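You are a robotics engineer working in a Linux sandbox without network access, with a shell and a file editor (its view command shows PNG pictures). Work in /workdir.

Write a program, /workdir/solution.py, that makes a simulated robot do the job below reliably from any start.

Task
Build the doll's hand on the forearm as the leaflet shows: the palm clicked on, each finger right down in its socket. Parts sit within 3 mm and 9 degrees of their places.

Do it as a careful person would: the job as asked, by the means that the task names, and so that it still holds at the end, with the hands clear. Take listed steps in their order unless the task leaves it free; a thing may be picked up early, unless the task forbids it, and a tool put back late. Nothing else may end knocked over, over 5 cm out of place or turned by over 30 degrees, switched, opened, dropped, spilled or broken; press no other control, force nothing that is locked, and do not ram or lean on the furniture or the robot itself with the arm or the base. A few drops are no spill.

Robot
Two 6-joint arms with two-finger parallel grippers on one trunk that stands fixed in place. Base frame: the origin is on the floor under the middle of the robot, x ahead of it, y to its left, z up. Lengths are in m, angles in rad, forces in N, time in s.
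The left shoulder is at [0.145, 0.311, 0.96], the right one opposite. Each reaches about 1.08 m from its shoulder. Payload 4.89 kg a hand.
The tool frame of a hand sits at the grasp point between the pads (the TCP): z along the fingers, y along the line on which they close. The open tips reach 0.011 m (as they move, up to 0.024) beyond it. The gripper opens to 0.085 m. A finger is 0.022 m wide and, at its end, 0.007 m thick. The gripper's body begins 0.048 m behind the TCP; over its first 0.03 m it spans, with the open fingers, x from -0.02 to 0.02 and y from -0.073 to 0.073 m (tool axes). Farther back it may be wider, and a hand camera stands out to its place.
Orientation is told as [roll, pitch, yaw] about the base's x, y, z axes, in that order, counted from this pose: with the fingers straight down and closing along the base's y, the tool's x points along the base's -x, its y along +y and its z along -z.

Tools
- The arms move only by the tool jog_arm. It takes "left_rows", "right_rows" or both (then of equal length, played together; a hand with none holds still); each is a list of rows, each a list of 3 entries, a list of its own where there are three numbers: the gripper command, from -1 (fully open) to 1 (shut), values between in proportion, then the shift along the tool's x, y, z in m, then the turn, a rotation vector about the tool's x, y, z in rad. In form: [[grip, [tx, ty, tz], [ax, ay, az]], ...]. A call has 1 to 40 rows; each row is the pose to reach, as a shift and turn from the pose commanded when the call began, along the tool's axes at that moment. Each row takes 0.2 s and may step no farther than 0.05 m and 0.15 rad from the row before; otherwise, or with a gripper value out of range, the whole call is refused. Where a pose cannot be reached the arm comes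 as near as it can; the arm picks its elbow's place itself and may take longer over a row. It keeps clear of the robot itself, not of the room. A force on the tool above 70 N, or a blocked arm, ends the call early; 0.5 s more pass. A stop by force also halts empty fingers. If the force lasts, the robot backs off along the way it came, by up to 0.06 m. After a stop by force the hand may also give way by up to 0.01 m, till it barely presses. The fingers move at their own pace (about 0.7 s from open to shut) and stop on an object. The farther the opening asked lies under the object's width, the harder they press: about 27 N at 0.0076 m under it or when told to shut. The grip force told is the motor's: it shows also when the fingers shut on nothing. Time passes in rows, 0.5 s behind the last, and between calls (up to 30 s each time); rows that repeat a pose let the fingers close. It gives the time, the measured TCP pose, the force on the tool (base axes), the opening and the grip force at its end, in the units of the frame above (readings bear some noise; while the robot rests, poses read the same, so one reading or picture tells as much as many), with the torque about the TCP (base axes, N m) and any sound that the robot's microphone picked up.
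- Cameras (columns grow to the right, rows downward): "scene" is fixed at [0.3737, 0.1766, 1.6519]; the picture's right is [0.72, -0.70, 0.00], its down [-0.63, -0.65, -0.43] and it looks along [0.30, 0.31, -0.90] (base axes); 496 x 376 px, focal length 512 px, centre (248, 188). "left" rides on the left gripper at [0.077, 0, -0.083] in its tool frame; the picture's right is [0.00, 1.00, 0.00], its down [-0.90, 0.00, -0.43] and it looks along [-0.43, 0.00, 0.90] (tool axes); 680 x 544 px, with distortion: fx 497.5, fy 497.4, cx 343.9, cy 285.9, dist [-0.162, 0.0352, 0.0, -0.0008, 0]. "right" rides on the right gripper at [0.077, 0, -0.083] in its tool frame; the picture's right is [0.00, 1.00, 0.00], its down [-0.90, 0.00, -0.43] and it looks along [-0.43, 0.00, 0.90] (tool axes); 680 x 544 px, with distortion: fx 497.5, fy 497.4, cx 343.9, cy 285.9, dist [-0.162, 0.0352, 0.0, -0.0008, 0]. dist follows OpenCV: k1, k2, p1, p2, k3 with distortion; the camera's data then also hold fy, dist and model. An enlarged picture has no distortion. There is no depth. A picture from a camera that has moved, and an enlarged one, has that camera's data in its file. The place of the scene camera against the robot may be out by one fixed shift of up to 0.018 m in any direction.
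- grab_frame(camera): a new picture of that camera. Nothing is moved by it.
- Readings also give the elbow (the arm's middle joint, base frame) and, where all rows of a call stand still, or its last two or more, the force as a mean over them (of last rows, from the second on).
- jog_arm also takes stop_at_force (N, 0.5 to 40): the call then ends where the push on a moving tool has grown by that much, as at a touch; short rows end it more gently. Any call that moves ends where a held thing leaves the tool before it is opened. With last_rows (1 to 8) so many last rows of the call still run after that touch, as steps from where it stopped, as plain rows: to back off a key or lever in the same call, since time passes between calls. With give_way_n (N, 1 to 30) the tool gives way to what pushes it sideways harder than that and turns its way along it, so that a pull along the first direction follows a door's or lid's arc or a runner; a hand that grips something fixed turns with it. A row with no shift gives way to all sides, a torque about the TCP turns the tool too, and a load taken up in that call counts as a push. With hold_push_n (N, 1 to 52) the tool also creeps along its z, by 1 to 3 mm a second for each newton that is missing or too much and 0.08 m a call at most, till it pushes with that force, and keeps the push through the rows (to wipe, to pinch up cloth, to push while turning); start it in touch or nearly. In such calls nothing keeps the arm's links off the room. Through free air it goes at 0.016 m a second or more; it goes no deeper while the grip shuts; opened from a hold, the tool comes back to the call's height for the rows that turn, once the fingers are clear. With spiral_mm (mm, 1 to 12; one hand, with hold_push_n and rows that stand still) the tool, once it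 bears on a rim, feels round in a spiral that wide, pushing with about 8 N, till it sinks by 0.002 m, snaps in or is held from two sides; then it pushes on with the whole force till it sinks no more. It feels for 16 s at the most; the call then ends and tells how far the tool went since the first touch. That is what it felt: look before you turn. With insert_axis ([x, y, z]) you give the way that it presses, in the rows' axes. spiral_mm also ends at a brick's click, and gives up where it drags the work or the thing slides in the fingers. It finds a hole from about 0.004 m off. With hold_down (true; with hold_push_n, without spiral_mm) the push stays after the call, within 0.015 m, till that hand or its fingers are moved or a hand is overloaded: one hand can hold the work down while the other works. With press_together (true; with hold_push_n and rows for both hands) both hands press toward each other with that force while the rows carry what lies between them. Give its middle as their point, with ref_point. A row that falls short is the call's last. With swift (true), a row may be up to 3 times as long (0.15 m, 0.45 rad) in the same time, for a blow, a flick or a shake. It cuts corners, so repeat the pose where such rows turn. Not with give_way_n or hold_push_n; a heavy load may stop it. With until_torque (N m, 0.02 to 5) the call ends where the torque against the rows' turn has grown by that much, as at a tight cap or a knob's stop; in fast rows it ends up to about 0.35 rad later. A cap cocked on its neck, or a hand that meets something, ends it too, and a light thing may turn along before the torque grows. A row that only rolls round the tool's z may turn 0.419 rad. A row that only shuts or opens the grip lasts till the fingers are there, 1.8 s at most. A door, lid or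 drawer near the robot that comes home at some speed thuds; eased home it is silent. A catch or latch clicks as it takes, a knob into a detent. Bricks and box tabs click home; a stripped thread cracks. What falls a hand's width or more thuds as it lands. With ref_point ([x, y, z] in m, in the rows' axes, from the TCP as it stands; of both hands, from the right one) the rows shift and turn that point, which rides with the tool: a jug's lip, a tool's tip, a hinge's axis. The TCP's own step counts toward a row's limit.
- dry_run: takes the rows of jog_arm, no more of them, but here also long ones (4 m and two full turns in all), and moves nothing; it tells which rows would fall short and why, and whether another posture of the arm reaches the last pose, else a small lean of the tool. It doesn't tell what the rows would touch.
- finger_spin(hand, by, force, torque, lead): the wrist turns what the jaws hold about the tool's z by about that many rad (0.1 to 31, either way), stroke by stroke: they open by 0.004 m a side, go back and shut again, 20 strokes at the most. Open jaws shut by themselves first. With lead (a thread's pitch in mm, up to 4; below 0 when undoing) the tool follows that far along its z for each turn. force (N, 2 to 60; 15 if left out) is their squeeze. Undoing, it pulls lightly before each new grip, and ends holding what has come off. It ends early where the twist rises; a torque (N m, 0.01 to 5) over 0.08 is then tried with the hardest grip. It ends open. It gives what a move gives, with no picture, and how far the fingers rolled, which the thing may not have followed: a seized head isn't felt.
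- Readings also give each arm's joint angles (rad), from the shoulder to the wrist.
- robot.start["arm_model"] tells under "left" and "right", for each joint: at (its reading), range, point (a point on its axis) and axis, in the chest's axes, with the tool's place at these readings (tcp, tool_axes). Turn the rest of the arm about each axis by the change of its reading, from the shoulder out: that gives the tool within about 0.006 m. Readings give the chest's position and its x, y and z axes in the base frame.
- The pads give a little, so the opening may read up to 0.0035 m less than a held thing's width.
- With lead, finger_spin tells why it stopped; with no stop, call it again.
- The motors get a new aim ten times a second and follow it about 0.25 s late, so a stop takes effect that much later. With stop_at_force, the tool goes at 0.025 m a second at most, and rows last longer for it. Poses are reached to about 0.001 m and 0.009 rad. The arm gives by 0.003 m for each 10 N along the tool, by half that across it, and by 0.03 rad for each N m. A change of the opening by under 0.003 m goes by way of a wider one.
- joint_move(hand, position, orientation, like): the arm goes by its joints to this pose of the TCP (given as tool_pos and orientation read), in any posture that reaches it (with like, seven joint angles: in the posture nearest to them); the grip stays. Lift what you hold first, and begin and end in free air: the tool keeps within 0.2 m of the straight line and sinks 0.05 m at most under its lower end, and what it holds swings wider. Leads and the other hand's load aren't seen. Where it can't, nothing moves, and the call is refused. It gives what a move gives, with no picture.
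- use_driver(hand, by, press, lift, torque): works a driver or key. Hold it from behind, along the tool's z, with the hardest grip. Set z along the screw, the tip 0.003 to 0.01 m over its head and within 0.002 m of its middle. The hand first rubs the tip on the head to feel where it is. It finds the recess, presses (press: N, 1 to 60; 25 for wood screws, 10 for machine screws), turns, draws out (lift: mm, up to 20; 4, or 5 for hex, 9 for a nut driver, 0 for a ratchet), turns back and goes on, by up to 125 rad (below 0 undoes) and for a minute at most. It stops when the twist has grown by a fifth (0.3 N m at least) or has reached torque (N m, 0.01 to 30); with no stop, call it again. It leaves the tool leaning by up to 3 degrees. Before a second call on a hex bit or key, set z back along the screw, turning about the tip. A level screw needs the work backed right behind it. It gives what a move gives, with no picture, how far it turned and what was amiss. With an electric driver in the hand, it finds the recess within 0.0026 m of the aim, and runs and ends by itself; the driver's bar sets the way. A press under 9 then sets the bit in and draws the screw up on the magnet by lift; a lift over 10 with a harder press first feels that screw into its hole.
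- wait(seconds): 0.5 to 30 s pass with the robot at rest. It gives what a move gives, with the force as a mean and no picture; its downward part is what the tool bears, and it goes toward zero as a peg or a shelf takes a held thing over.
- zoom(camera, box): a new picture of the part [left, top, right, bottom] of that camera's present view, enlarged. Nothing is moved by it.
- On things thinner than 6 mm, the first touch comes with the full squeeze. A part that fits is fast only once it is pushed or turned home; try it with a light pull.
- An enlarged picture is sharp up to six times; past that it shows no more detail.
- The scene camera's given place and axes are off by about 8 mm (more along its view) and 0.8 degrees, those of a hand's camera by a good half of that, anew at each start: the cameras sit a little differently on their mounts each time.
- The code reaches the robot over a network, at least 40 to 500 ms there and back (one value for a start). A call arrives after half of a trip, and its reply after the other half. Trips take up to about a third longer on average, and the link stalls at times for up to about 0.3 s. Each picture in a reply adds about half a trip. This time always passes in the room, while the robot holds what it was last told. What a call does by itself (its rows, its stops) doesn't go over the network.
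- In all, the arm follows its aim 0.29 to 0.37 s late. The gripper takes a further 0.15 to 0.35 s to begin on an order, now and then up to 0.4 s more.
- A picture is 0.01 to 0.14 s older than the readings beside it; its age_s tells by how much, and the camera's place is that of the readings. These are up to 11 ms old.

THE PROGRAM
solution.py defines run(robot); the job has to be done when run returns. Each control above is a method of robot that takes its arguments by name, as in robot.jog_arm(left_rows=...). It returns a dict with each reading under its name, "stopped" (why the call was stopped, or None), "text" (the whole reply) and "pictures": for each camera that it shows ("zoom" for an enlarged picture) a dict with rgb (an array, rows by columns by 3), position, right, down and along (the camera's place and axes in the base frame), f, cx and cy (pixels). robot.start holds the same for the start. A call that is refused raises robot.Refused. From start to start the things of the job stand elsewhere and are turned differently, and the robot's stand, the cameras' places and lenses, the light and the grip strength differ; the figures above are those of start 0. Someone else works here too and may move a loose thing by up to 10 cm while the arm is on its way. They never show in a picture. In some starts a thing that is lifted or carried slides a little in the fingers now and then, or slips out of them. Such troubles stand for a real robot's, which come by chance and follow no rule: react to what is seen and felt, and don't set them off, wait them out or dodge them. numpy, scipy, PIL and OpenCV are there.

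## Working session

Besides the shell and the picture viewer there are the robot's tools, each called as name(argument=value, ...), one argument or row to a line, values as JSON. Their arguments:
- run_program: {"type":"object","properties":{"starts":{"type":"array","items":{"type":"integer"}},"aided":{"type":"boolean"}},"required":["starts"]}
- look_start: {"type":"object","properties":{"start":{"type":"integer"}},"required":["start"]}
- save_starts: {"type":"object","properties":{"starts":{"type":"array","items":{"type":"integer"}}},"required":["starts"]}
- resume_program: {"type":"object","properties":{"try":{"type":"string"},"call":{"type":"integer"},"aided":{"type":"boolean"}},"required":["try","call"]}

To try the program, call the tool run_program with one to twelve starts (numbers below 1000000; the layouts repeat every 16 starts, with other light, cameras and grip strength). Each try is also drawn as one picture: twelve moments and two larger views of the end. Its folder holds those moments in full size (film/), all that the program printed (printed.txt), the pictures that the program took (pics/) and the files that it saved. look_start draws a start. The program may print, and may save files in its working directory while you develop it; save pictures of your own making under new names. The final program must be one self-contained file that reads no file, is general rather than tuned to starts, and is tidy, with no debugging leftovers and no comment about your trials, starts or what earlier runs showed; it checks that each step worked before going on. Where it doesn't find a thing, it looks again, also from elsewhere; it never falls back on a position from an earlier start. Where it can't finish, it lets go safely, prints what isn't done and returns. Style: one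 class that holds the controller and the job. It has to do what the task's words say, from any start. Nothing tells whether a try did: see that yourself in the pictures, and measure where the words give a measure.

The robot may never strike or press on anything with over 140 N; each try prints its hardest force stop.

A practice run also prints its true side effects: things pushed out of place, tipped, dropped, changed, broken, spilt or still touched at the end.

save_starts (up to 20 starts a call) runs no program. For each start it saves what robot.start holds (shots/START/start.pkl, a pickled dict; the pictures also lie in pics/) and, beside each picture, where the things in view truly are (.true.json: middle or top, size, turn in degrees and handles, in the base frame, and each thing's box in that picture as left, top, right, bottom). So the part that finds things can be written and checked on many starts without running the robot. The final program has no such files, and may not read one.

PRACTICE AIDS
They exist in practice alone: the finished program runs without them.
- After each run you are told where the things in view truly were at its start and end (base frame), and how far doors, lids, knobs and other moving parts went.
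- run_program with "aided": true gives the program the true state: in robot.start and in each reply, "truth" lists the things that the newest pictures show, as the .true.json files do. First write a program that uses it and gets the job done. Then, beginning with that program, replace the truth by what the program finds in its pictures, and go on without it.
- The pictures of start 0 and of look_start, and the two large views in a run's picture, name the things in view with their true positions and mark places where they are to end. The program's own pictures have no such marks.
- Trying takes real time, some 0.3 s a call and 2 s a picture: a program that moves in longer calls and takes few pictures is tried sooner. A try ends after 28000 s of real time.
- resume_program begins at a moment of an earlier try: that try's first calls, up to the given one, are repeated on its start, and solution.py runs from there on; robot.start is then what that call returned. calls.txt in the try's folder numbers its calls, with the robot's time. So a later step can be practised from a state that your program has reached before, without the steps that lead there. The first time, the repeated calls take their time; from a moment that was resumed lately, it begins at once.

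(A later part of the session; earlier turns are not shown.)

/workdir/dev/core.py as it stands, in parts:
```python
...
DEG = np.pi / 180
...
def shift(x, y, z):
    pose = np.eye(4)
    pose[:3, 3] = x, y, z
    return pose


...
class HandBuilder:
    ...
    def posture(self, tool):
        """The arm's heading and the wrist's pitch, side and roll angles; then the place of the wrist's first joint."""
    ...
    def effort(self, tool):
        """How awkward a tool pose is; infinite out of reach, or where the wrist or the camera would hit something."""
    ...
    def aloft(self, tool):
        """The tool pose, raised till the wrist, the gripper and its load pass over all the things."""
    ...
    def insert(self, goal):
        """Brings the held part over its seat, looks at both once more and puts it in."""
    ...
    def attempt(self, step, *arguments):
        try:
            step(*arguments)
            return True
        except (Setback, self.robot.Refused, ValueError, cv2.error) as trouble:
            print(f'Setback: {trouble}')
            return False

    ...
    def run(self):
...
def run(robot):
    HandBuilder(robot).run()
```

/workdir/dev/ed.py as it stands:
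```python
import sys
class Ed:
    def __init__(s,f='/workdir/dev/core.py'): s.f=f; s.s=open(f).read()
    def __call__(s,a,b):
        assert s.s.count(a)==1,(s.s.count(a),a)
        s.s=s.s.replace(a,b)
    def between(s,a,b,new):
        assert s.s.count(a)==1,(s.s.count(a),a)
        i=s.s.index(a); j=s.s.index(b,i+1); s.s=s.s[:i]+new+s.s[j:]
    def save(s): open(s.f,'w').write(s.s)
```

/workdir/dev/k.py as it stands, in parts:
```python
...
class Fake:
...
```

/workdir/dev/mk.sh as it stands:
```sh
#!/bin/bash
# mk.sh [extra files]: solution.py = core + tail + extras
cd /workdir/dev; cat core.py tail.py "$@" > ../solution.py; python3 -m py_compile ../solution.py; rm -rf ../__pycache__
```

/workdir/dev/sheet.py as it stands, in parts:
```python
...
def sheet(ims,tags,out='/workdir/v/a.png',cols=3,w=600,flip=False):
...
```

run_program(
  starts=[128,129,130,131,132,133,134,135,136,137,138,139],
)

```text
start 128: the program ran to its end; ended at 569 s after 230 calls; force stops 0; side effects: none; picture: runs/039_start128/film.png
truly, at the start (base frame, m): forearm stand middle [0.681, 0.385, 0.783], turned -113.0 degrees; lace cuff middle [0.563, 0.218, 0.74], turned -9.0 degrees; purple-tipped finger middle [0.638, 0.519, 0.761], turned -98.0 degrees; pink-tipped finger middle [0.632, 0.471, 0.758], turned -98.0 degrees; red-tipped thumb middle [0.68, 0.489, 0.757], turned -98.0 degrees; yellow-tipped finger middle [0.728, 0.506, 0.764], turned -98.0 degrees; green-tipped finger middle [0.721, 0.458, 0.762], turned -98.0 degrees; gold ring middle [0.79, 0.181, 0.734], turned 141.0 degrees; doll palm middle [0.6, 0.283, 0.762], turned -69.0 degrees; finger rack middle [0.68, 0.489, 0.74], turned -98.0 degrees; small parts board middle [0.643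, 0.252, 0.74], turned -99.0 degrees
truly, at the end (base frame, m): forearm stand middle [0.681, 0.385, 0.783], turned -113.0 degrees; lace cuff middle [0.681, 0.385, 0.809], turned -57.0 degrees; purple-tipped finger middle [0.674, 0.365, 0.878], turned -61.0 degrees; pink-tipped finger middle [0.69, 0.406, 0.871], turned -64.0 degrees; red-tipped thumb middle [0.668, 0.353, 0.852], turned -57.0 degrees; yellow-tipped finger middle [0.679, 0.379, 0.885], turned -60.0 degrees; green-tipped finger middle [0.685, 0.392, 0.88], turned -57.0 degrees; gold ring middle [0.679, 0.379, 0.874], turned -140.0 degrees; doll palm middle [0.68, 0.381, 0.846], turned -112.0 degrees; small parts board middle [0.643, 0.252, 0.74], turned -99.0 degrees; finger rack middle [0.68, 0.488, 0.74], turned -98.0 degrees; hand leaflet middle [0.974, 0.375, 0.863], turned -102.0 degrees
The hand is built.

start 129: the program ran to its end; ended at 703 s after 259 calls; force stops 0; side effects: none; picture: runs/039_start129/film.png
truly, at the start (base frame, m): forearm stand middle [0.621, 0.335, 0.783], turned -123.0 degrees; lace cuff middle [0.611, 0.238, 0.743], turned -104.0 degrees; purple-tipped finger middle [0.605, 0.487, 0.761], turned -99.0 degrees; pink-tipped finger middle [0.598, 0.439, 0.758], turned -99.0 degrees; red-tipped thumb middle [0.646, 0.456, 0.757], turned -99.0 degrees; yellow-tipped finger middle [0.694, 0.473, 0.764], turned -99.0 degrees; green-tipped finger middle [0.687, 0.425, 0.762], turned -99.0 degrees; gold ring middle [0.538, 0.167, 0.734], turned -43.0 degrees; doll palm middle [0.664, 0.17, 0.754], turned 159.0 degrees; small parts board middle [0.614, 0.237, 0.74], turned -104.0 degrees; finger rack middle [0.646, 0.456, 0.74], turned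 -99.0 degrees
truly, at the end (base frame, m): forearm stand middle [0.621, 0.335, 0.783], turned -123.0 degrees; lace cuff middle [0.621, 0.335, 0.809], turned -97.0 degrees; purple-tipped finger middle [0.609, 0.318, 0.878], turned -104.0 degrees; pink-tipped finger middle [0.634, 0.355, 0.871], turned -75.0 degrees; red-tipped thumb middle [0.602, 0.307, 0.852], turned -82.0 degrees; yellow-tipped finger middle [0.618, 0.33, 0.885], turned -64.0 degrees; green-tipped finger middle [0.626, 0.344, 0.88], turned -83.0 degrees; gold ring middle [0.618, 0.329, 0.874], turned -8.0 degrees; doll palm middle [0.619, 0.332, 0.846], turned -123.0 degrees; small parts board middle [0.614, 0.237, 0.74], turned -104.0 degrees; finger rack middle [0.645, 0.456, 0.74], turned -99.0 degrees; hand leaflet middle [0.95, 0.364, 0.863], turned -105.0 degrees
Setback: the ring is not where it was
The hand is built.

start 130: the program ran to its end; ended at 692 s after 267 calls; force stops 0; side effects: none; picture: runs/039_start130/film.png
truly, at the start (base frame, m): forearm stand middle [0.662, 0.373, 0.783], turned -99.0 degrees; lace cuff middle [0.637, 0.256, 0.743], turned -104.0 degrees; purple-tipped finger middle [0.646, 0.525, 0.761], turned -103.0 degrees; pink-tipped finger middle [0.636, 0.478, 0.758], turned -103.0 degrees; red-tipped thumb middle [0.685, 0.491, 0.757], turned -103.0 degrees; yellow-tipped finger middle [0.734, 0.504, 0.764], turned -103.0 degrees; green-tipped finger middle [0.723, 0.458, 0.762], turned -103.0 degrees; gold ring middle [0.56, 0.254, 0.742], turned 32.0 degrees; doll palm middle [0.7, 0.206, 0.762], turned -165.0 degrees; finger rack middle [0.685, 0.491, 0.74], turned -103.0 degrees
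truly, at the end (base frame, m): forearm stand middle [0.697, 0.364, 0.783], turned -99.0 degrees; lace cuff middle [0.698, 0.364, 0.809], turned -91.0 degrees; purple-tipped finger middle [0.694, 0.341, 0.878], turned -44.0 degrees; pink-tipped finger middle [0.7, 0.385, 0.872], turned -69.0 degrees; red-tipped thumb middle [0.692, 0.33, 0.852], turned -77.0 degrees; yellow-tipped finger middle [0.696, 0.358, 0.885], turned -57.0 degrees; green-tipped finger middle [0.698, 0.372, 0.879], turned -46.0 degrees; gold ring middle [0.696, 0.358, 0.874], turned 45.0 degrees; doll palm middle [0.696, 0.36, 0.846], turned -99.0 degrees; small parts board middle [0.641, 0.255, 0.74], turned -104.0 degrees; finger rack middle [0.684, 0.49, 0.74], turned -103.0 degrees; hand leaflet middle [1.001, 0.402, 0.863], turned -108.0 degrees
Setback: the ring slipped out
The hand is built.

start 131: the program ran to its end; ended at 731 s after 289 calls; force stops 0; side effects: none; picture: runs/039_start131/film.png
truly, at the start (base frame, m): forearm stand middle [0.627, 0.423, 0.783], turned -100.0 degrees; lace cuff middle [0.604, 0.289, 0.743], turned -99.0 degrees; purple-tipped finger middle [0.605, 0.558, 0.761], turned -99.0 degrees; pink-tipped finger middle [0.597, 0.51, 0.758], turned -99.0 degrees; red-tipped thumb middle [0.646, 0.527, 0.757], turned -99.0 degrees; yellow-tipped finger middle [0.694, 0.544, 0.764], turned -99.0 degrees; green-tipped finger middle [0.686, 0.496, 0.762], turned -99.0 degrees; gold ring middle [0.638, 0.246, 0.742], turned 66.0 degrees; doll palm middle [0.698, 0.23, 0.754], turned 3.0 degrees; finger rack middle [0.646, 0.527, 0.74], turned -99.0 degrees; small parts board middle [0.608, 0.288, 0.74], turned -99.0 degrees
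truly, at the end (base frame, m): forearm stand middle [0.663, 0.432, 0.783], turned -99.0 degrees; lace cuff middle [0.662, 0.431, 0.809], turned -80.0 degrees; purple-tipped finger middle [0.659, 0.411, 0.878], turned -59.0 degrees; pink-tipped finger middle [0.667, 0.455, 0.872], turned -56.0 degrees; red-tipped thumb middle [0.656, 0.399, 0.852], turned -62.0 degrees; yellow-tipped finger middle [0.662, 0.426, 0.885], turned -62.0 degrees; green-tipped finger middle [0.664, 0.441, 0.879], turned -54.0 degrees; gold ring middle [0.662, 0.426, 0.874], turned 148.0 degrees; doll palm middle [0.662, 0.428, 0.846], turned -100.0 degrees; small parts board middle [0.608, 0.288, 0.74], turned -99.0 degrees; finger rack middle [0.645, 0.528, 0.74], turned -100.0 degrees; hand leaflet middle [0.933, 0.393, 0.863], turned -98.0 degrees
Setback: the ring slipped out
Setback: the ring slipped out
The hand is built.

start 132: the program ran to its end; ended at 571 s after 249 calls; force stops 0; side effects: none; picture: runs/039_start132/film.png
truly, at the start (base frame, m): forearm stand middle [0.663, 0.391, 0.783], turned -121.0 degrees; lace cuff middle [0.653, 0.266, 0.743], turned -101.0 degrees; purple-tipped finger middle [0.632, 0.517, 0.761], turned -87.0 degrees; pink-tipped finger middle [0.635, 0.469, 0.758], turned -87.0 degrees; red-tipped thumb middle [0.679, 0.496, 0.757], turned -87.0 degrees; yellow-tipped finger middle [0.722, 0.523, 0.764], turned -87.0 degrees; green-tipped finger middle [0.725, 0.475, 0.762], turned -87.0 degrees; gold ring middle [0.789, 0.203, 0.734], turned -48.0 degrees; doll palm middle [0.711, 0.251, 0.762], turned -101.0 degrees; small parts board middle [0.657, 0.265, 0.74], turned -101.0 degrees; finger rack middle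 [0.679, 0.496, 0.74], turned -87.0 degrees
truly, at the end (base frame, m): forearm stand middle [0.663, 0.391, 0.783], turned -121.0 degrees; lace cuff middle [0.663, 0.391, 0.809], turned -86.0 degrees; purple-tipped finger middle [0.652, 0.373, 0.878], turned -63.0 degrees; pink-tipped finger middle [0.675, 0.411, 0.872], turned -39.0 degrees; red-tipped thumb middle [0.646, 0.362, 0.852], turned -53.0 degrees; yellow-tipped finger middle [0.661, 0.385, 0.885], turned -57.0 degrees; green-tipped finger middle [0.668, 0.398, 0.88], turned -59.0 degrees; gold ring middle [0.661, 0.385, 0.874], turned 15.0 degrees; doll palm middle [0.661, 0.387, 0.846], turned -121.0 degrees; finger rack middle [0.678, 0.495, 0.74], turned -87.0 degrees; small parts board middle [0.657, 0.265, 0.74], turned -101.0 degrees; hand leaflet middle [0.993, 0.39, 0.863], turned -107.0 degrees
The hand is built.

start 133: the program ran to its end; ended at 714 s after 302 calls; force stops 0; side effects: none; picture: runs/039_start133/film.png
truly, at the start (base frame, m): forearm stand middle [0.634, 0.415, 0.783], turned -107.0 degrees; lace cuff middle [0.585, 0.293, 0.743], turned 162.0 degrees; purple-tipped finger middle [0.605, 0.557, 0.761], turned -99.0 degrees; pink-tipped finger middle [0.598, 0.51, 0.758], turned -99.0 degrees; red-tipped thumb middle [0.646, 0.527, 0.757], turned -99.0 degrees; yellow-tipped finger middle [0.694, 0.543, 0.764], turned -99.0 degrees; green-tipped finger middle [0.687, 0.496, 0.762], turned -99.0 degrees; gold ring middle [0.683, 0.212, 0.734], turned -165.0 degrees; doll palm middle [0.737, 0.245, 0.754], turned 155.0 degrees; finger rack middle [0.646, 0.527, 0.74], turned -99.0 degrees; small parts board middle [0.607, 0.296, 0.74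], turned -86.0 degrees
truly, at the end (base frame, m): forearm stand middle [0.634, 0.415, 0.783], turned -108.0 degrees; lace cuff middle [0.634, 0.415, 0.809], turned -179.0 degrees; purple-tipped finger middle [0.628, 0.394, 0.878], turned -52.0 degrees; pink-tipped finger middle [0.641, 0.437, 0.872], turned -62.0 degrees; red-tipped thumb middle [0.624, 0.383, 0.852], turned -86.0 degrees; yellow-tipped finger middle [0.632, 0.409, 0.885], turned -62.0 degrees; green-tipped finger middle [0.636, 0.423, 0.88], turned -49.0 degrees; gold ring middle [0.632, 0.41, 0.874], turned -73.0 degrees; doll palm middle [0.633, 0.411, 0.846], turned -107.0 degrees; small parts board middle [0.607, 0.296, 0.74], turned -86.0 degrees; finger rack middle [0.644, 0.529, 0.74], turned -99.0 degrees; hand leaflet middle [0.966, 0.406, 0.863], turned -96.0 degrees
The hand is built.

start 134: the program ran to its end; ended at 584 s after 228 calls; force stops 0; side effects: none; picture: runs/039_start134/film.png
truly, at the start (base frame, m): forearm stand middle [0.656, 0.371, 0.783], turned -78.0 degrees; lace cuff middle [0.604, 0.211, 0.741], turned 114.0 degrees; purple-tipped finger middle [0.647, 0.523, 0.761], turned -107.0 degrees; pink-tipped finger middle [0.633, 0.477, 0.758], turned -107.0 degrees; red-tipped thumb middle [0.683, 0.487, 0.757], turned -107.0 degrees; yellow-tipped finger middle [0.733, 0.496, 0.764], turned -107.0 degrees; green-tipped finger middle [0.719, 0.45, 0.762], turned -107.0 degrees; gold ring middle [0.659, 0.194, 0.734], turned 120.0 degrees; doll palm middle [0.698, 0.24, 0.762], turned -99.0 degrees; finger rack middle [0.683, 0.487, 0.74], turned -107.0 degrees; small parts board middle [0.643, 0.253, 0.74], turned -99.0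 degrees
truly, at the end (base frame, m): forearm stand middle [0.656, 0.371, 0.783], turned -78.0 degrees; lace cuff middle [0.656, 0.371, 0.809], turned -134.0 degrees; purple-tipped finger middle [0.66, 0.35, 0.878], turned -39.0 degrees; pink-tipped finger middle [0.651, 0.393, 0.872], turned -66.0 degrees; red-tipped thumb middle [0.663, 0.338, 0.852], turned -76.0 degrees; yellow-tipped finger middle [0.657, 0.364, 0.885], turned -48.0 degrees; green-tipped finger middle [0.654, 0.379, 0.879], turned -49.0 degrees; gold ring middle [0.657, 0.365, 0.873], turned 141.0 degrees; doll palm middle [0.657, 0.367, 0.846], turned -78.0 degrees; small parts board middle [0.644, 0.253, 0.74], turned -99.0 degrees; finger rack middle [0.681, 0.486, 0.74], turned -107.0 degrees; hand leaflet middle [0.944, 0.372, 0.863], turned -115.0 degrees
The hand is built.

start 135: the program ran to its end; ended at 572 s after 265 calls; force stops 0; side effects: none; picture: runs/039_start135/film.png
truly, at the start (base frame, m): forearm stand middle [0.598, 0.381, 0.783], turned -98.0 degrees; lace cuff middle [0.757, 0.202, 0.735], turned 60.0 degrees; purple-tipped finger middle [0.608, 0.561, 0.761], turned -97.0 degrees; pink-tipped finger middle [0.603, 0.513, 0.758], turned -97.0 degrees; red-tipped thumb middle [0.65, 0.531, 0.757], turned -97.0 degrees; yellow-tipped finger middle [0.698, 0.55, 0.764], turned -97.0 degrees; green-tipped finger middle [0.692, 0.502, 0.762], turned -97.0 degrees; gold ring middle [0.527, 0.329, 0.738], turned 14.0 degrees; doll palm middle [0.663, 0.275, 0.762], turned -99.0 degrees; finger rack middle [0.65, 0.531, 0.74], turned -97.0 degrees; small parts board middle [0.608, 0.288, 0.74], turned -99.0 degrees
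truly, at the end (base frame, m): forearm stand middle [0.598, 0.381, 0.783], turned -98.0 degrees; lace cuff middle [0.598, 0.381, 0.809], turned 40.0 degrees; purple-tipped finger middle [0.596, 0.36, 0.878], turned -52.0 degrees; pink-tipped finger middle [0.601, 0.404, 0.871], turned -50.0 degrees; red-tipped thumb middle [0.594, 0.348, 0.852], turned -76.0 degrees; yellow-tipped finger middle [0.597, 0.375, 0.885], turned -63.0 degrees; green-tipped finger middle [0.6, 0.39, 0.879], turned -53.0 degrees; gold ring middle [0.598, 0.375, 0.873], turned 94.0 degrees; doll palm middle [0.598, 0.377, 0.846], turned -98.0 degrees; small parts board middle [0.608, 0.288, 0.74], turned -99.0 degrees; finger rack middle [0.648, 0.529, 0.74], turned -97.0 degrees; hand leaflet middle [0.943, 0.405, 0.863], turned -98.0 degrees
Setback: the cuff is not where it was
The hand is built.

start 136: the program ran to its end; ended at 586 s after 231 calls; force stops 0; side effects: none; picture: runs/039_start136/film.png
truly, at the start (base frame, m): forearm stand middle [0.604, 0.39, 0.783], turned -124.0 degrees; lace cuff middle [0.567, 0.239, 0.739], turned 14.0 degrees; purple-tipped finger middle [0.605, 0.558, 0.761], turned -99.0 degrees; pink-tipped finger middle [0.597, 0.51, 0.758], turned -99.0 degrees; red-tipped thumb middle [0.646, 0.527, 0.757], turned -99.0 degrees; yellow-tipped finger middle [0.694, 0.544, 0.764], turned -99.0 degrees; green-tipped finger middle [0.686, 0.496, 0.762], turned -99.0 degrees; gold ring middle [0.593, 0.292, 0.742], turned -28.0 degrees; doll palm middle [0.659, 0.274, 0.762], turned -101.0 degrees; finger rack middle [0.646, 0.527, 0.74], turned -99.0 degrees; small parts board middle [0.604, 0.289, 0.74], turned -101.0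 degrees; closed laptop middle [0.726, 0.782, 0.738], turned -9.0 degrees
truly, at the end (base frame, m): forearm stand middle [0.604, 0.39, 0.783], turned -124.0 degrees; lace cuff middle [0.604, 0.389, 0.809], turned 113.0 degrees; purple-tipped finger middle [0.592, 0.372, 0.878], turned -89.0 degrees; pink-tipped finger middle [0.617, 0.409, 0.871], turned -76.0 degrees; red-tipped thumb middle [0.585, 0.362, 0.852], turned -68.0 degrees; yellow-tipped finger middle [0.601, 0.384, 0.885], turned -77.0 degrees; green-tipped finger middle [0.609, 0.397, 0.88], turned -68.0 degrees; gold ring middle [0.601, 0.384, 0.874], turned 49.0 degrees; doll palm middle [0.602, 0.386, 0.846], turned -124.0 degrees; small parts board middle [0.604, 0.289, 0.74], turned -101.0 degrees; finger rack middle [0.647, 0.527, 0.74], turned -99.0 degrees; hand leaflet middle [0.93, 0.419, 0.863], turned -108.0 degrees
The hand is built.

start 137: the program ran to its end; ended at 500 s after 230 calls; force stops 0; side effects: none; picture: runs/039_start137/film.png
truly, at the start (base frame, m): forearm stand middle [0.656, 0.389, 0.783], turned -98.0 degrees; lace cuff middle [0.606, 0.262, 0.743], turned 103.0 degrees; purple-tipped finger middle [0.662, 0.523, 0.761], turned -93.0 degrees; pink-tipped finger middle [0.659, 0.475, 0.758], turned -93.0 degrees; red-tipped thumb middle [0.705, 0.496, 0.757], turned -93.0 degrees; yellow-tipped finger middle [0.752, 0.518, 0.764], turned -93.0 degrees; green-tipped finger middle [0.749, 0.47, 0.762], turned -93.0 degrees; gold ring middle [0.798, 0.171, 0.734], turned -70.0 degrees; doll palm middle [0.678, 0.205, 0.762], turned -110.0 degrees; small parts board middle [0.643, 0.252, 0.74], turned -99.0 degrees
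truly, at the end (base frame, m): forearm stand middle [0.656, 0.39, 0.783], turned -98.0 degrees; lace cuff middle [0.655, 0.39, 0.809], turned 108.0 degrees; purple-tipped finger middle [0.653, 0.369, 0.878], turned -43.0 degrees; pink-tipped finger middle [0.659, 0.412, 0.872], turned -61.0 degrees; red-tipped thumb middle [0.651, 0.356, 0.852], turned -51.0 degrees; yellow-tipped finger middle [0.655, 0.383, 0.885], turned -39.0 degrees; green-tipped finger middle [0.657, 0.398, 0.88], turned -36.0 degrees; gold ring middle [0.655, 0.384, 0.874], turned 19.0 degrees; doll palm middle [0.655, 0.385, 0.846], turned -98.0 degrees; small parts board middle [0.643, 0.252, 0.74], turned -99.0 degrees; finger rack middle [0.706, 0.496, 0.74], turned -94.0 degrees; hand leaflet middle [0.997, 0.377, 0.863], turned -108.0 degrees
The hand is built.

start 138: the program ran to its end; ended at 691 s after 261 calls; force stops 0; side effects: none; picture: runs/039_start138/film.png
truly, at the start (base frame, m): forearm stand middle [0.664, 0.376, 0.783], turned -68.0 degrees; lace cuff middle [0.605, 0.219, 0.743], turned -4.0 degrees; purple-tipped finger middle [0.636, 0.526, 0.761], turned -92.0 degrees; pink-tipped finger middle [0.634, 0.478, 0.758], turned -92.0 degrees; red-tipped thumb middle [0.68, 0.5, 0.757], turned -92.0 degrees; yellow-tipped finger middle [0.726, 0.522, 0.764], turned -92.0 degrees; green-tipped finger middle [0.724, 0.474, 0.762], turned -92.0 degrees; gold ring middle [0.575, 0.293, 0.742], turned -3.0 degrees; doll palm middle [0.771, 0.177, 0.754], turned -139.0 degrees; small parts board middle [0.643, 0.253, 0.74], turned -99.0 degrees; finger rack middle [0.68, 0.5, 0.74], turned -92.0 degrees
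truly, at the end (base frame, m): forearm stand middle [0.613, 0.385, 0.783], turned -74.0 degrees; lace cuff middle [0.613, 0.385, 0.809], turned 24.0 degrees; purple-tipped finger middle [0.619, 0.365, 0.878], turned -17.0 degrees; pink-tipped finger middle [0.606, 0.407, 0.872], turned -28.0 degrees; red-tipped thumb middle [0.622, 0.353, 0.852], turned -52.0 degrees; yellow-tipped finger middle [0.615, 0.379, 0.885], turned -29.0 degrees; green-tipped finger middle [0.61, 0.393, 0.88], turned -22.0 degrees; gold ring middle [0.616, 0.379, 0.874], turned 106.0 degrees; doll palm middle [0.614, 0.381, 0.846], turned -73.0 degrees; small parts board middle [0.643, 0.253, 0.74], turned -99.0 degrees; finger rack middle [0.681, 0.498, 0.74], turned -92.0 degrees; hand leaflet middle [0.976, 0.386, 0.863], turned -102.0 degrees
Setback: the stand has moved
The hand is built.

start 139: the program ran to its end; ended at 597 s after 250 calls; force stops 0; side effects: none; picture: runs/039_start139/film.png
truly, at the start (base frame, m): forearm stand middle [0.825, 0.206, 0.783], turned -162.0 degrees; lace cuff middle [0.717, 0.071, 0.74], turned -175.0 degrees; purple-tipped finger middle [0.934, 0.316, 0.761], turned -146.0 degrees; pink-tipped finger middle [0.894, 0.289, 0.758], turned -146.0 degrees; red-tipped thumb middle [0.939, 0.265, 0.757], turned -146.0 degrees; yellow-tipped finger middle [0.984, 0.242, 0.764], turned -146.0 degrees; green-tipped finger middle [0.945, 0.215, 0.762], turned -146.0 degrees; gold ring middle [0.66, 0.122, 0.734], turned -22.0 degrees; doll palm middle [0.787, -0.021, 0.754], turned 49.0 degrees; small parts board middle [0.753, 0.112, 0.74], turned -133.0 degrees
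truly, at the end (base frame, m): forearm stand middle [0.825, 0.206, 0.783], turned -162.0 degrees; lace cuff middle [0.825, 0.206, 0.809], turned 128.0 degrees; purple-tipped finger middle [0.805, 0.2, 0.878], turned -146.0 degrees; pink-tipped finger middle [0.847, 0.213, 0.872], turned -132.0 degrees; red-tipped thumb middle [0.793, 0.196, 0.852], turned 121.0 degrees; yellow-tipped finger middle [0.819, 0.205, 0.885], turned -109.0 degrees; green-tipped finger middle [0.833, 0.209, 0.879], turned -110.0 degrees; gold ring middle [0.819, 0.204, 0.873], turned -18.0 degrees; doll palm middle [0.821, 0.205, 0.846], turned -162.0 degrees; small parts board middle [0.753, 0.112, 0.74], turned -133.0 degrees; finger rack middle [0.94, 0.266, 0.74], turned -146.0 degrees; pencil case middle [0.401, -0.624, 0.892], turned -169.0 degrees; hand leaflet middle [1.087, -0.022, 0.863], turned -151.0 degrees
The hand is built.
```

```bash
cd /workdir/dev; ls ../runs/039_start131 ../runs/039_start131/film; ls ../runs/039_start131/pics | tail -8; cat > z3.py <<'E'
import sys,glob,cv2,numpy as np
from sheet import sheet
ims=[];names=[]
for d in sorted(glob.glob('/workdir/runs/'+sys.argv[1]+'*')):
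    fs=sorted(glob.glob(d+'/pics/*_zoom.png'),key=lambda f:int(f.split('/')[-1].split('_')[0]))
    a=[cv2.imread(f)[...,::-1] for f in fs[-3:]]
    big=a[0][::-1,::-1]; s=[cv2.resize(x[::-1,::-1][122:422,190:490],(272,272),interpolation=cv2.INTER_AREA) for x in a[1:]]
    im=np.hstack([big[:,100:580],np.vstack(s)]); ims.append(np.clip(im*1.25,0,255).astype(np.uint8)); names.append(d.split('/')[-1])
sheet(ims,names,cols=3,w=560,flip=False)
E
python3 z3.py 039
```

```text
../runs/039_start131:
calls.txt
film
film.png
pics
printed.txt
solution.py

../runs/039_start131/film:
00_0s.png
01_32s.png
02_72s.png
03_108s.png
04_140s.png
05_181s.png
06_232s.png
07_294s.png
08_368s.png
09_479s.png
10_605s.png
11_731s.png
320_zoom.json
320_zoom.png
328_zoom.json
328_zoom.png
330_zoom.json
330_zoom.png
332_zoom.json
332_zoom.pngTraceback (most recent call last):
  File "/workdir/dev/z3.py", line 8, in <module>
    im=np.hstack([big[:,100:580],np.vstack(s)]); ims.append(np.clip(im*1.25,0,255).astype(np.uint8)); names.append(d.split('/')[-1])
    return _nx.concatenate(arrs, 1, dtype=dtype, casting=casting)
           ~~~~~~~~~~~~~~~^^^^^^^^^^^^^^^^^^^^^^^^^^^^^^^^^^^^^^^
ValueError: all the input array dimensions except for the concatenation axis must match exactly, but along dimension 0, the array at index 0 has size 545 and the array at index 1 has size 544
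```

View /workdir/v/a.png

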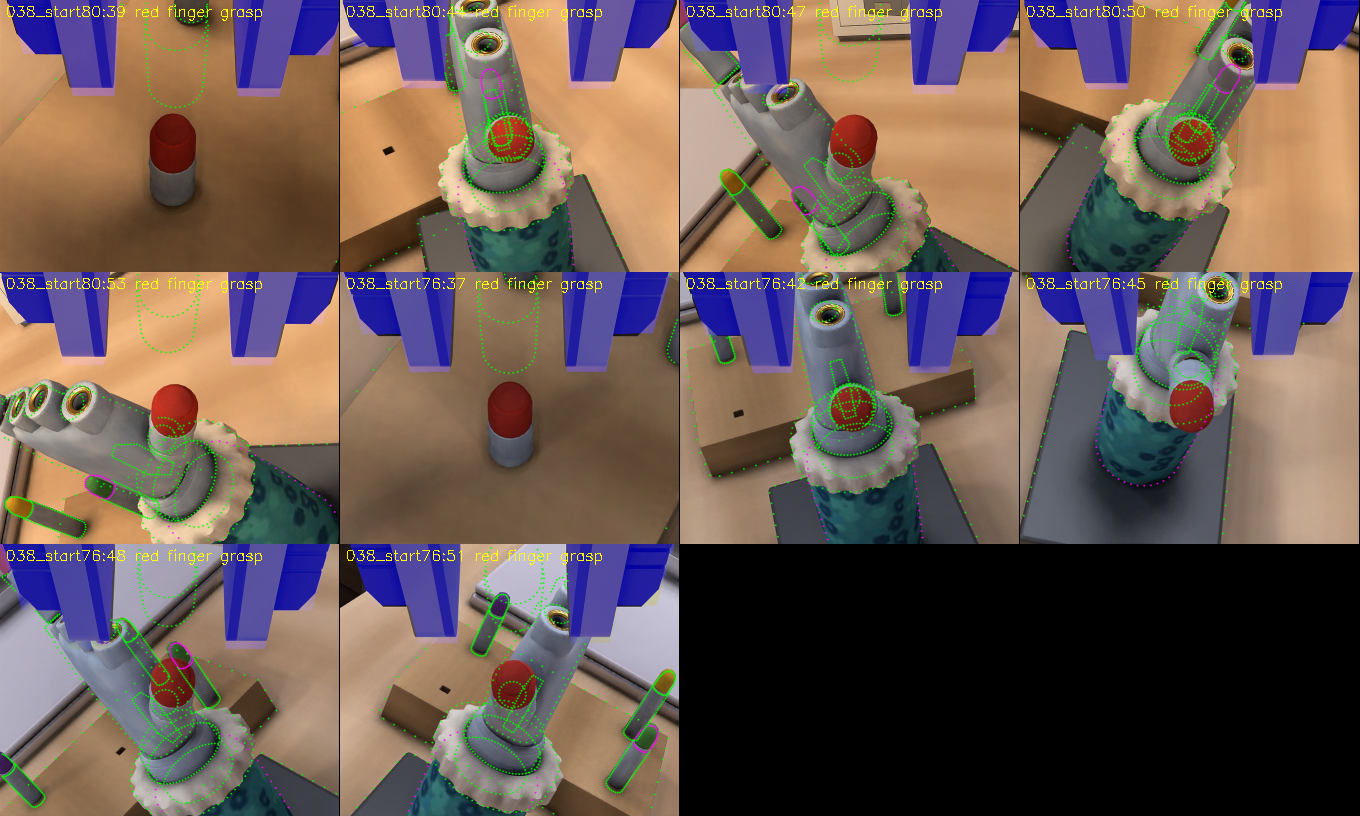

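View /workdir/runs/039_start131/film.png

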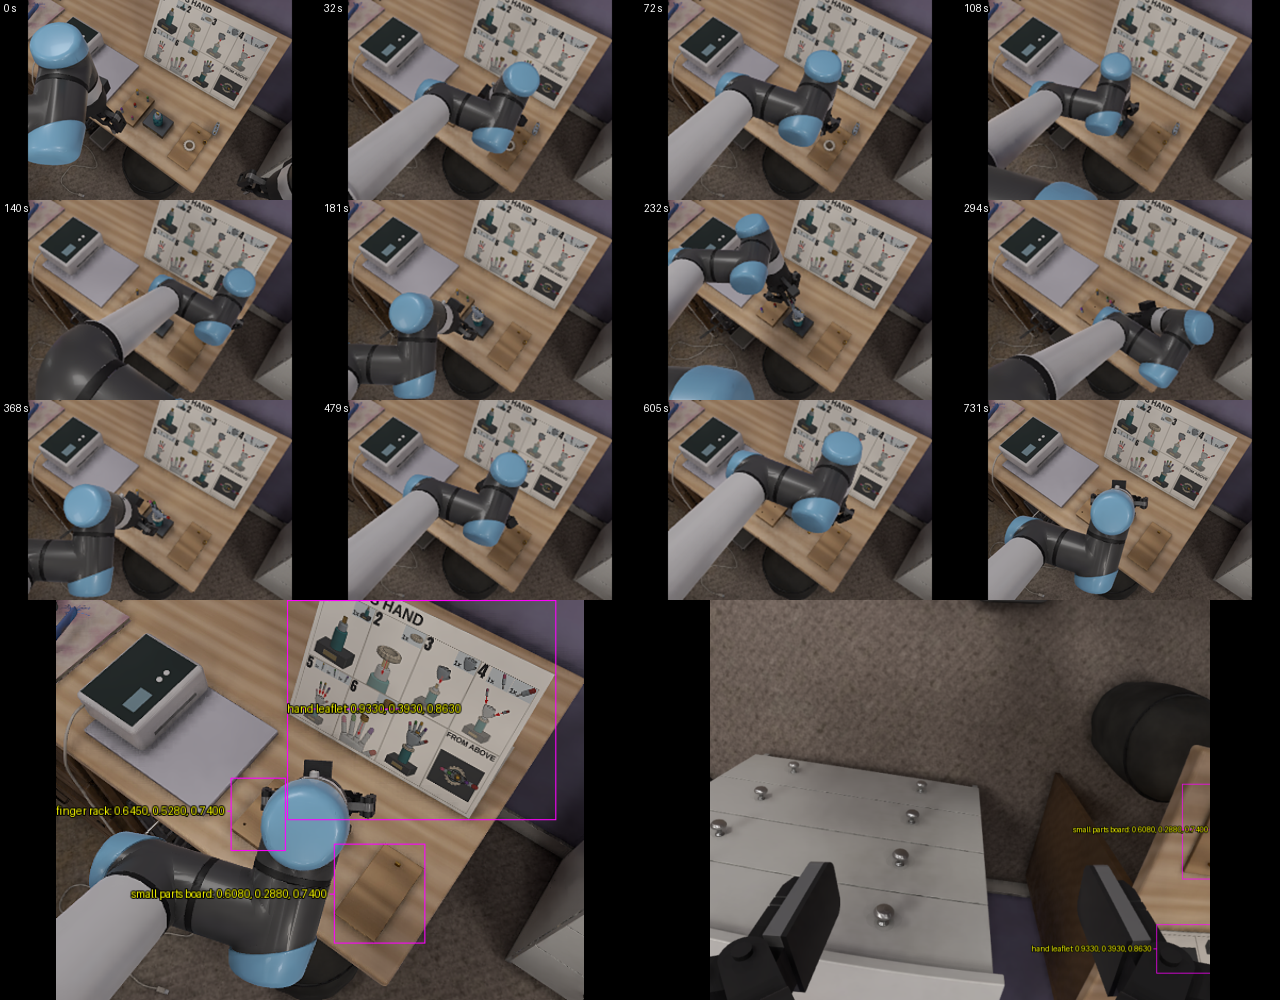

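```bash
cd /workdir/dev; sed -i 's/big\[:,100:580\]/big[:544,100:580]/; s/big=a\[0\]\[::-1,::-1\]/big=cv2.resize(a[0][::-1,::-1],(680,544))/' z3.py; python3 z3.py 039
```

```text
(no output)
```

View /workdir/v/a.png

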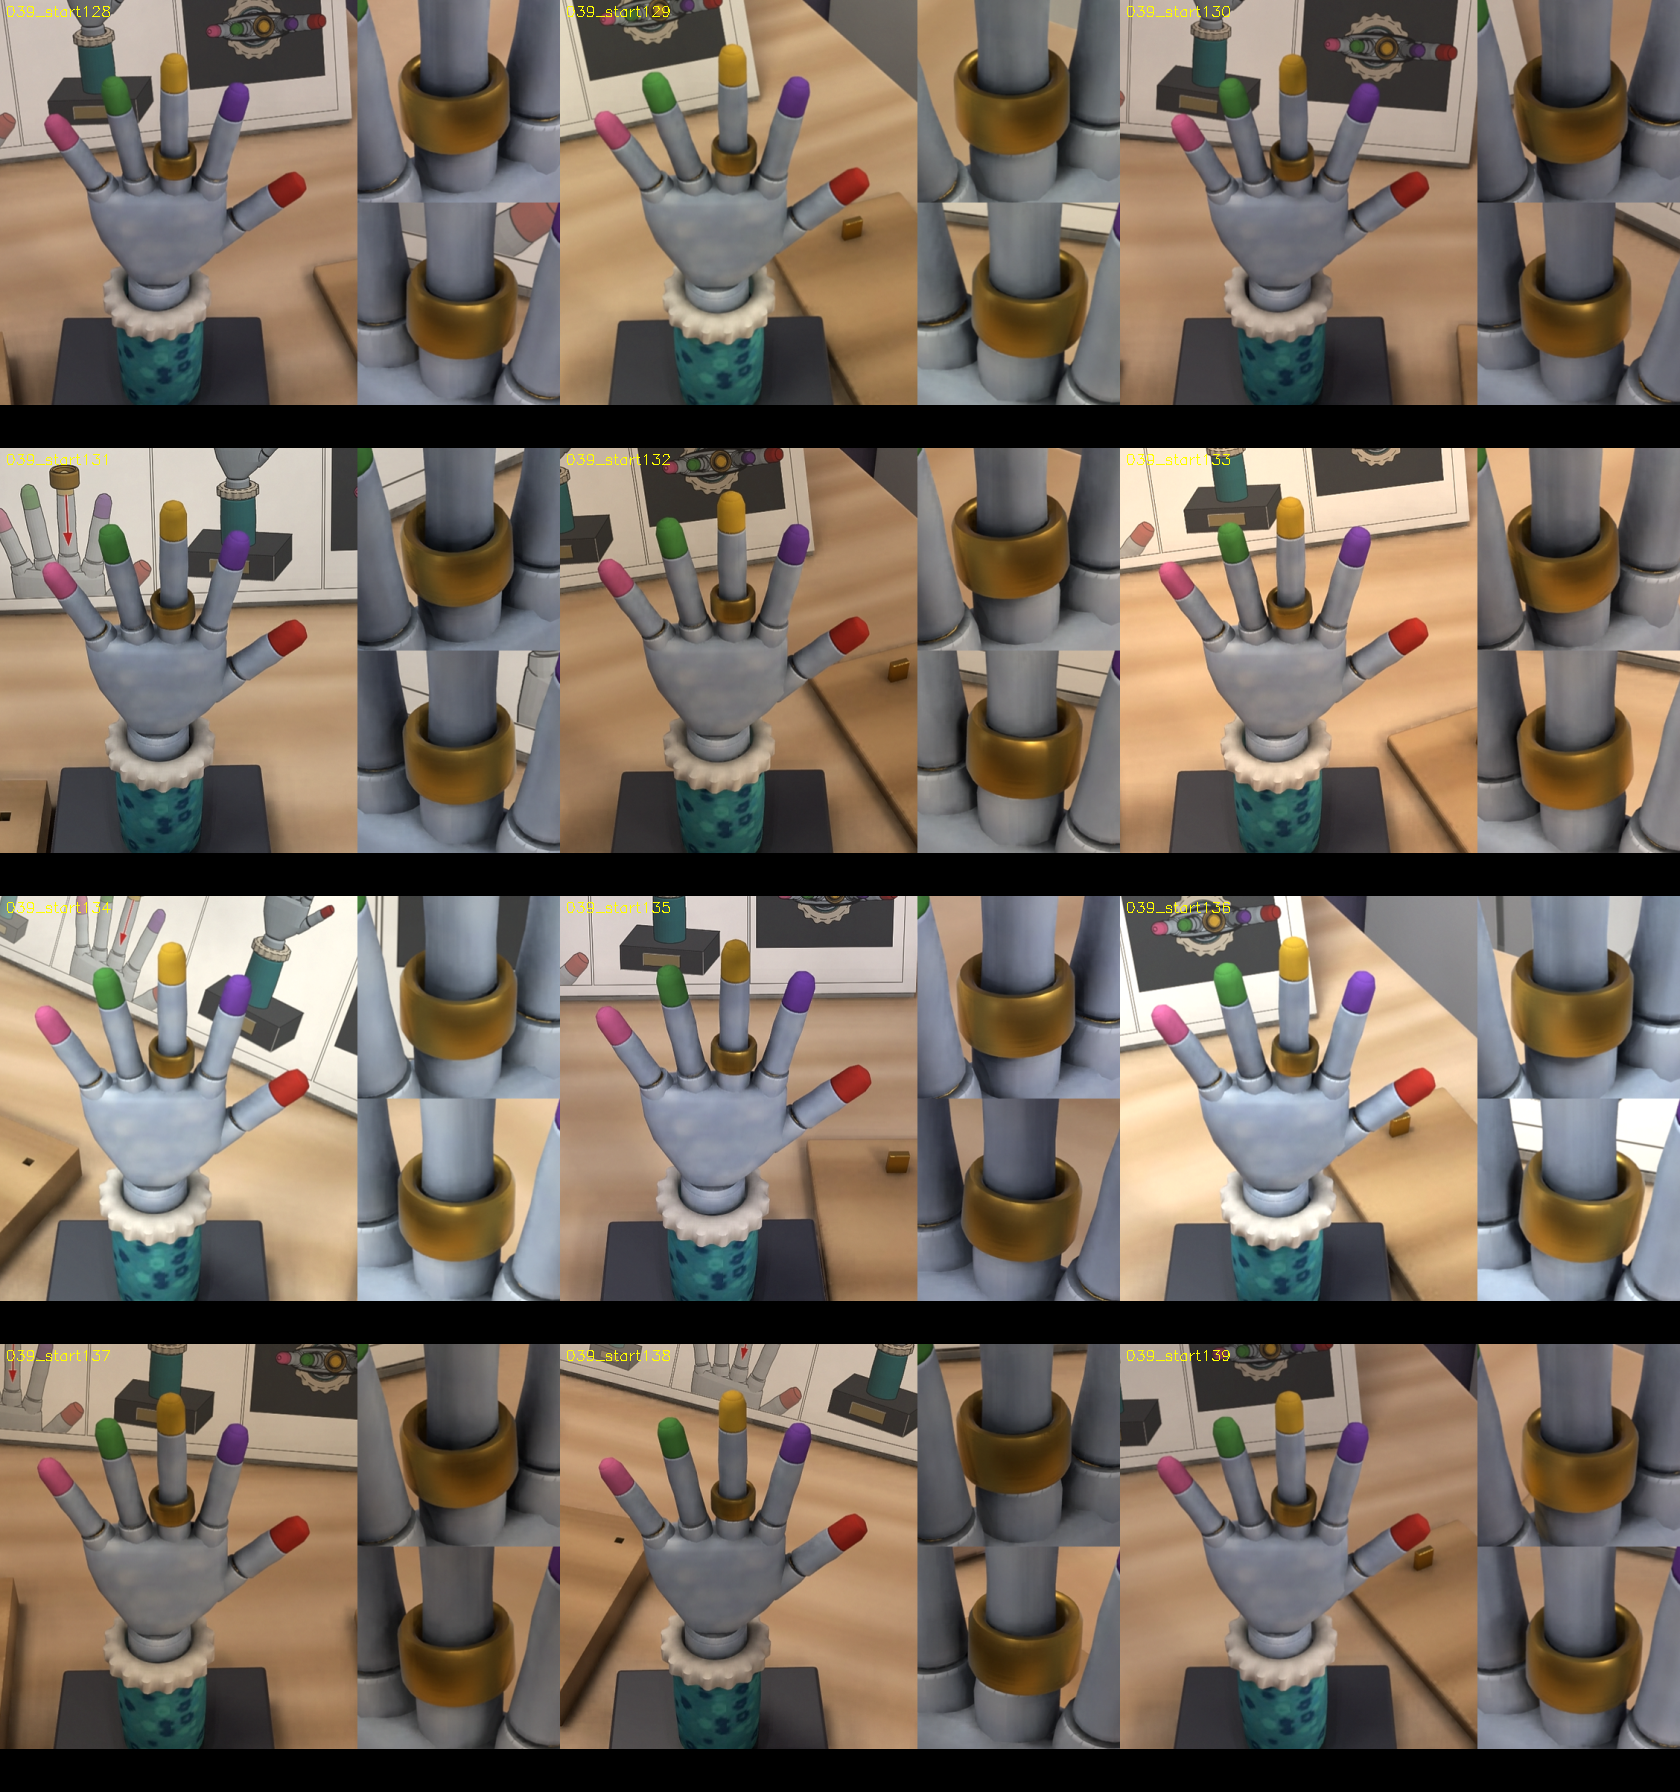

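```bash
cd /workdir/dev; cat > /tmp/e.py <<'E'
import sys; sys.path.insert(0,'/workdir/dev')
from ed import Ed
e=Ed()
e("""    def run(self):
        try:
""","""    def run(self):
        home = self.tool
        try:
""")
e("""        self.attempt(self.move, shift(0, 0, 0.03) @ self.aloft(self.aim))
""","""        self.attempt(self.move, shift(0, 0, 0.03) @ self.aloft(self.aim))
        self.attempt(self.fly, self.aloft(home))
""")
e.save()
E
python3 /tmp/e.py; python3 - <<'E'
import pickle,glob,sys
sys.path.insert(0,'/workdir/dev')
from k import *
for k in range(16):
    B=HandBuilder(Fake(k)); print(k,B.tool[:3,3].round(3).tolist(),(B.posture(B.tool)[0]/DEG).round(), round(B.effort(B.tool),1))
E
./mk.sh x_drop.py
```

```text
0 [0.423, 0.532, 0.994] [ 38.   0.  -0. -38.] 0.1
1 [0.419, 0.508, 1.044] [ 35.   0.  -0. -35.] 0.1
2 [0.412, 0.629, 1.086] [ 50.   0.  -0. -50.] 0.2
3 [0.41, 0.534, 1.07] [ 39.   0.  -0. -39.] 0.1
4 [0.474, 0.636, 1.042] [ 44.   0.  -0. -44.] 0.1
5 [0.452, 0.588, 1.025] [ 41.   0.  -0. -41.] 0.1
6 [0.375, 0.508, 1.025] [ 40.   0.  -0. -40.] 0.1
7 [0.408, 0.533, 1.024] [ 39.   0.  -0. -39.] 0.1
8 [0.412, 0.6, 1.036] [ 47.   0.  -0. -47.] 0.2
9 [0.449, 0.466, 1.013] [ 27.   0.  -0. -27.] 0.1
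10 [0.379, 0.498, 1.081] [ 38.   0.  -0. -38.] 0.1
11 [0.671, 0.428, 1.018] [ 13.   0.  -0. -13.] 0.0
12 [0.437, 0.559, 1.062] [ 40.   0.  -0. -40.] 0.1
13 [0.415, 0.496, 1.053] [ 34.   0.  -0. -34.] 0.1
14 [0.419, 0.502, 0.998] [ 34.   0.  -0. -34.] 0.1
15 [0.512, 0.412, 0.989] [ 16.   0.  -0. -16.] 0.0
```

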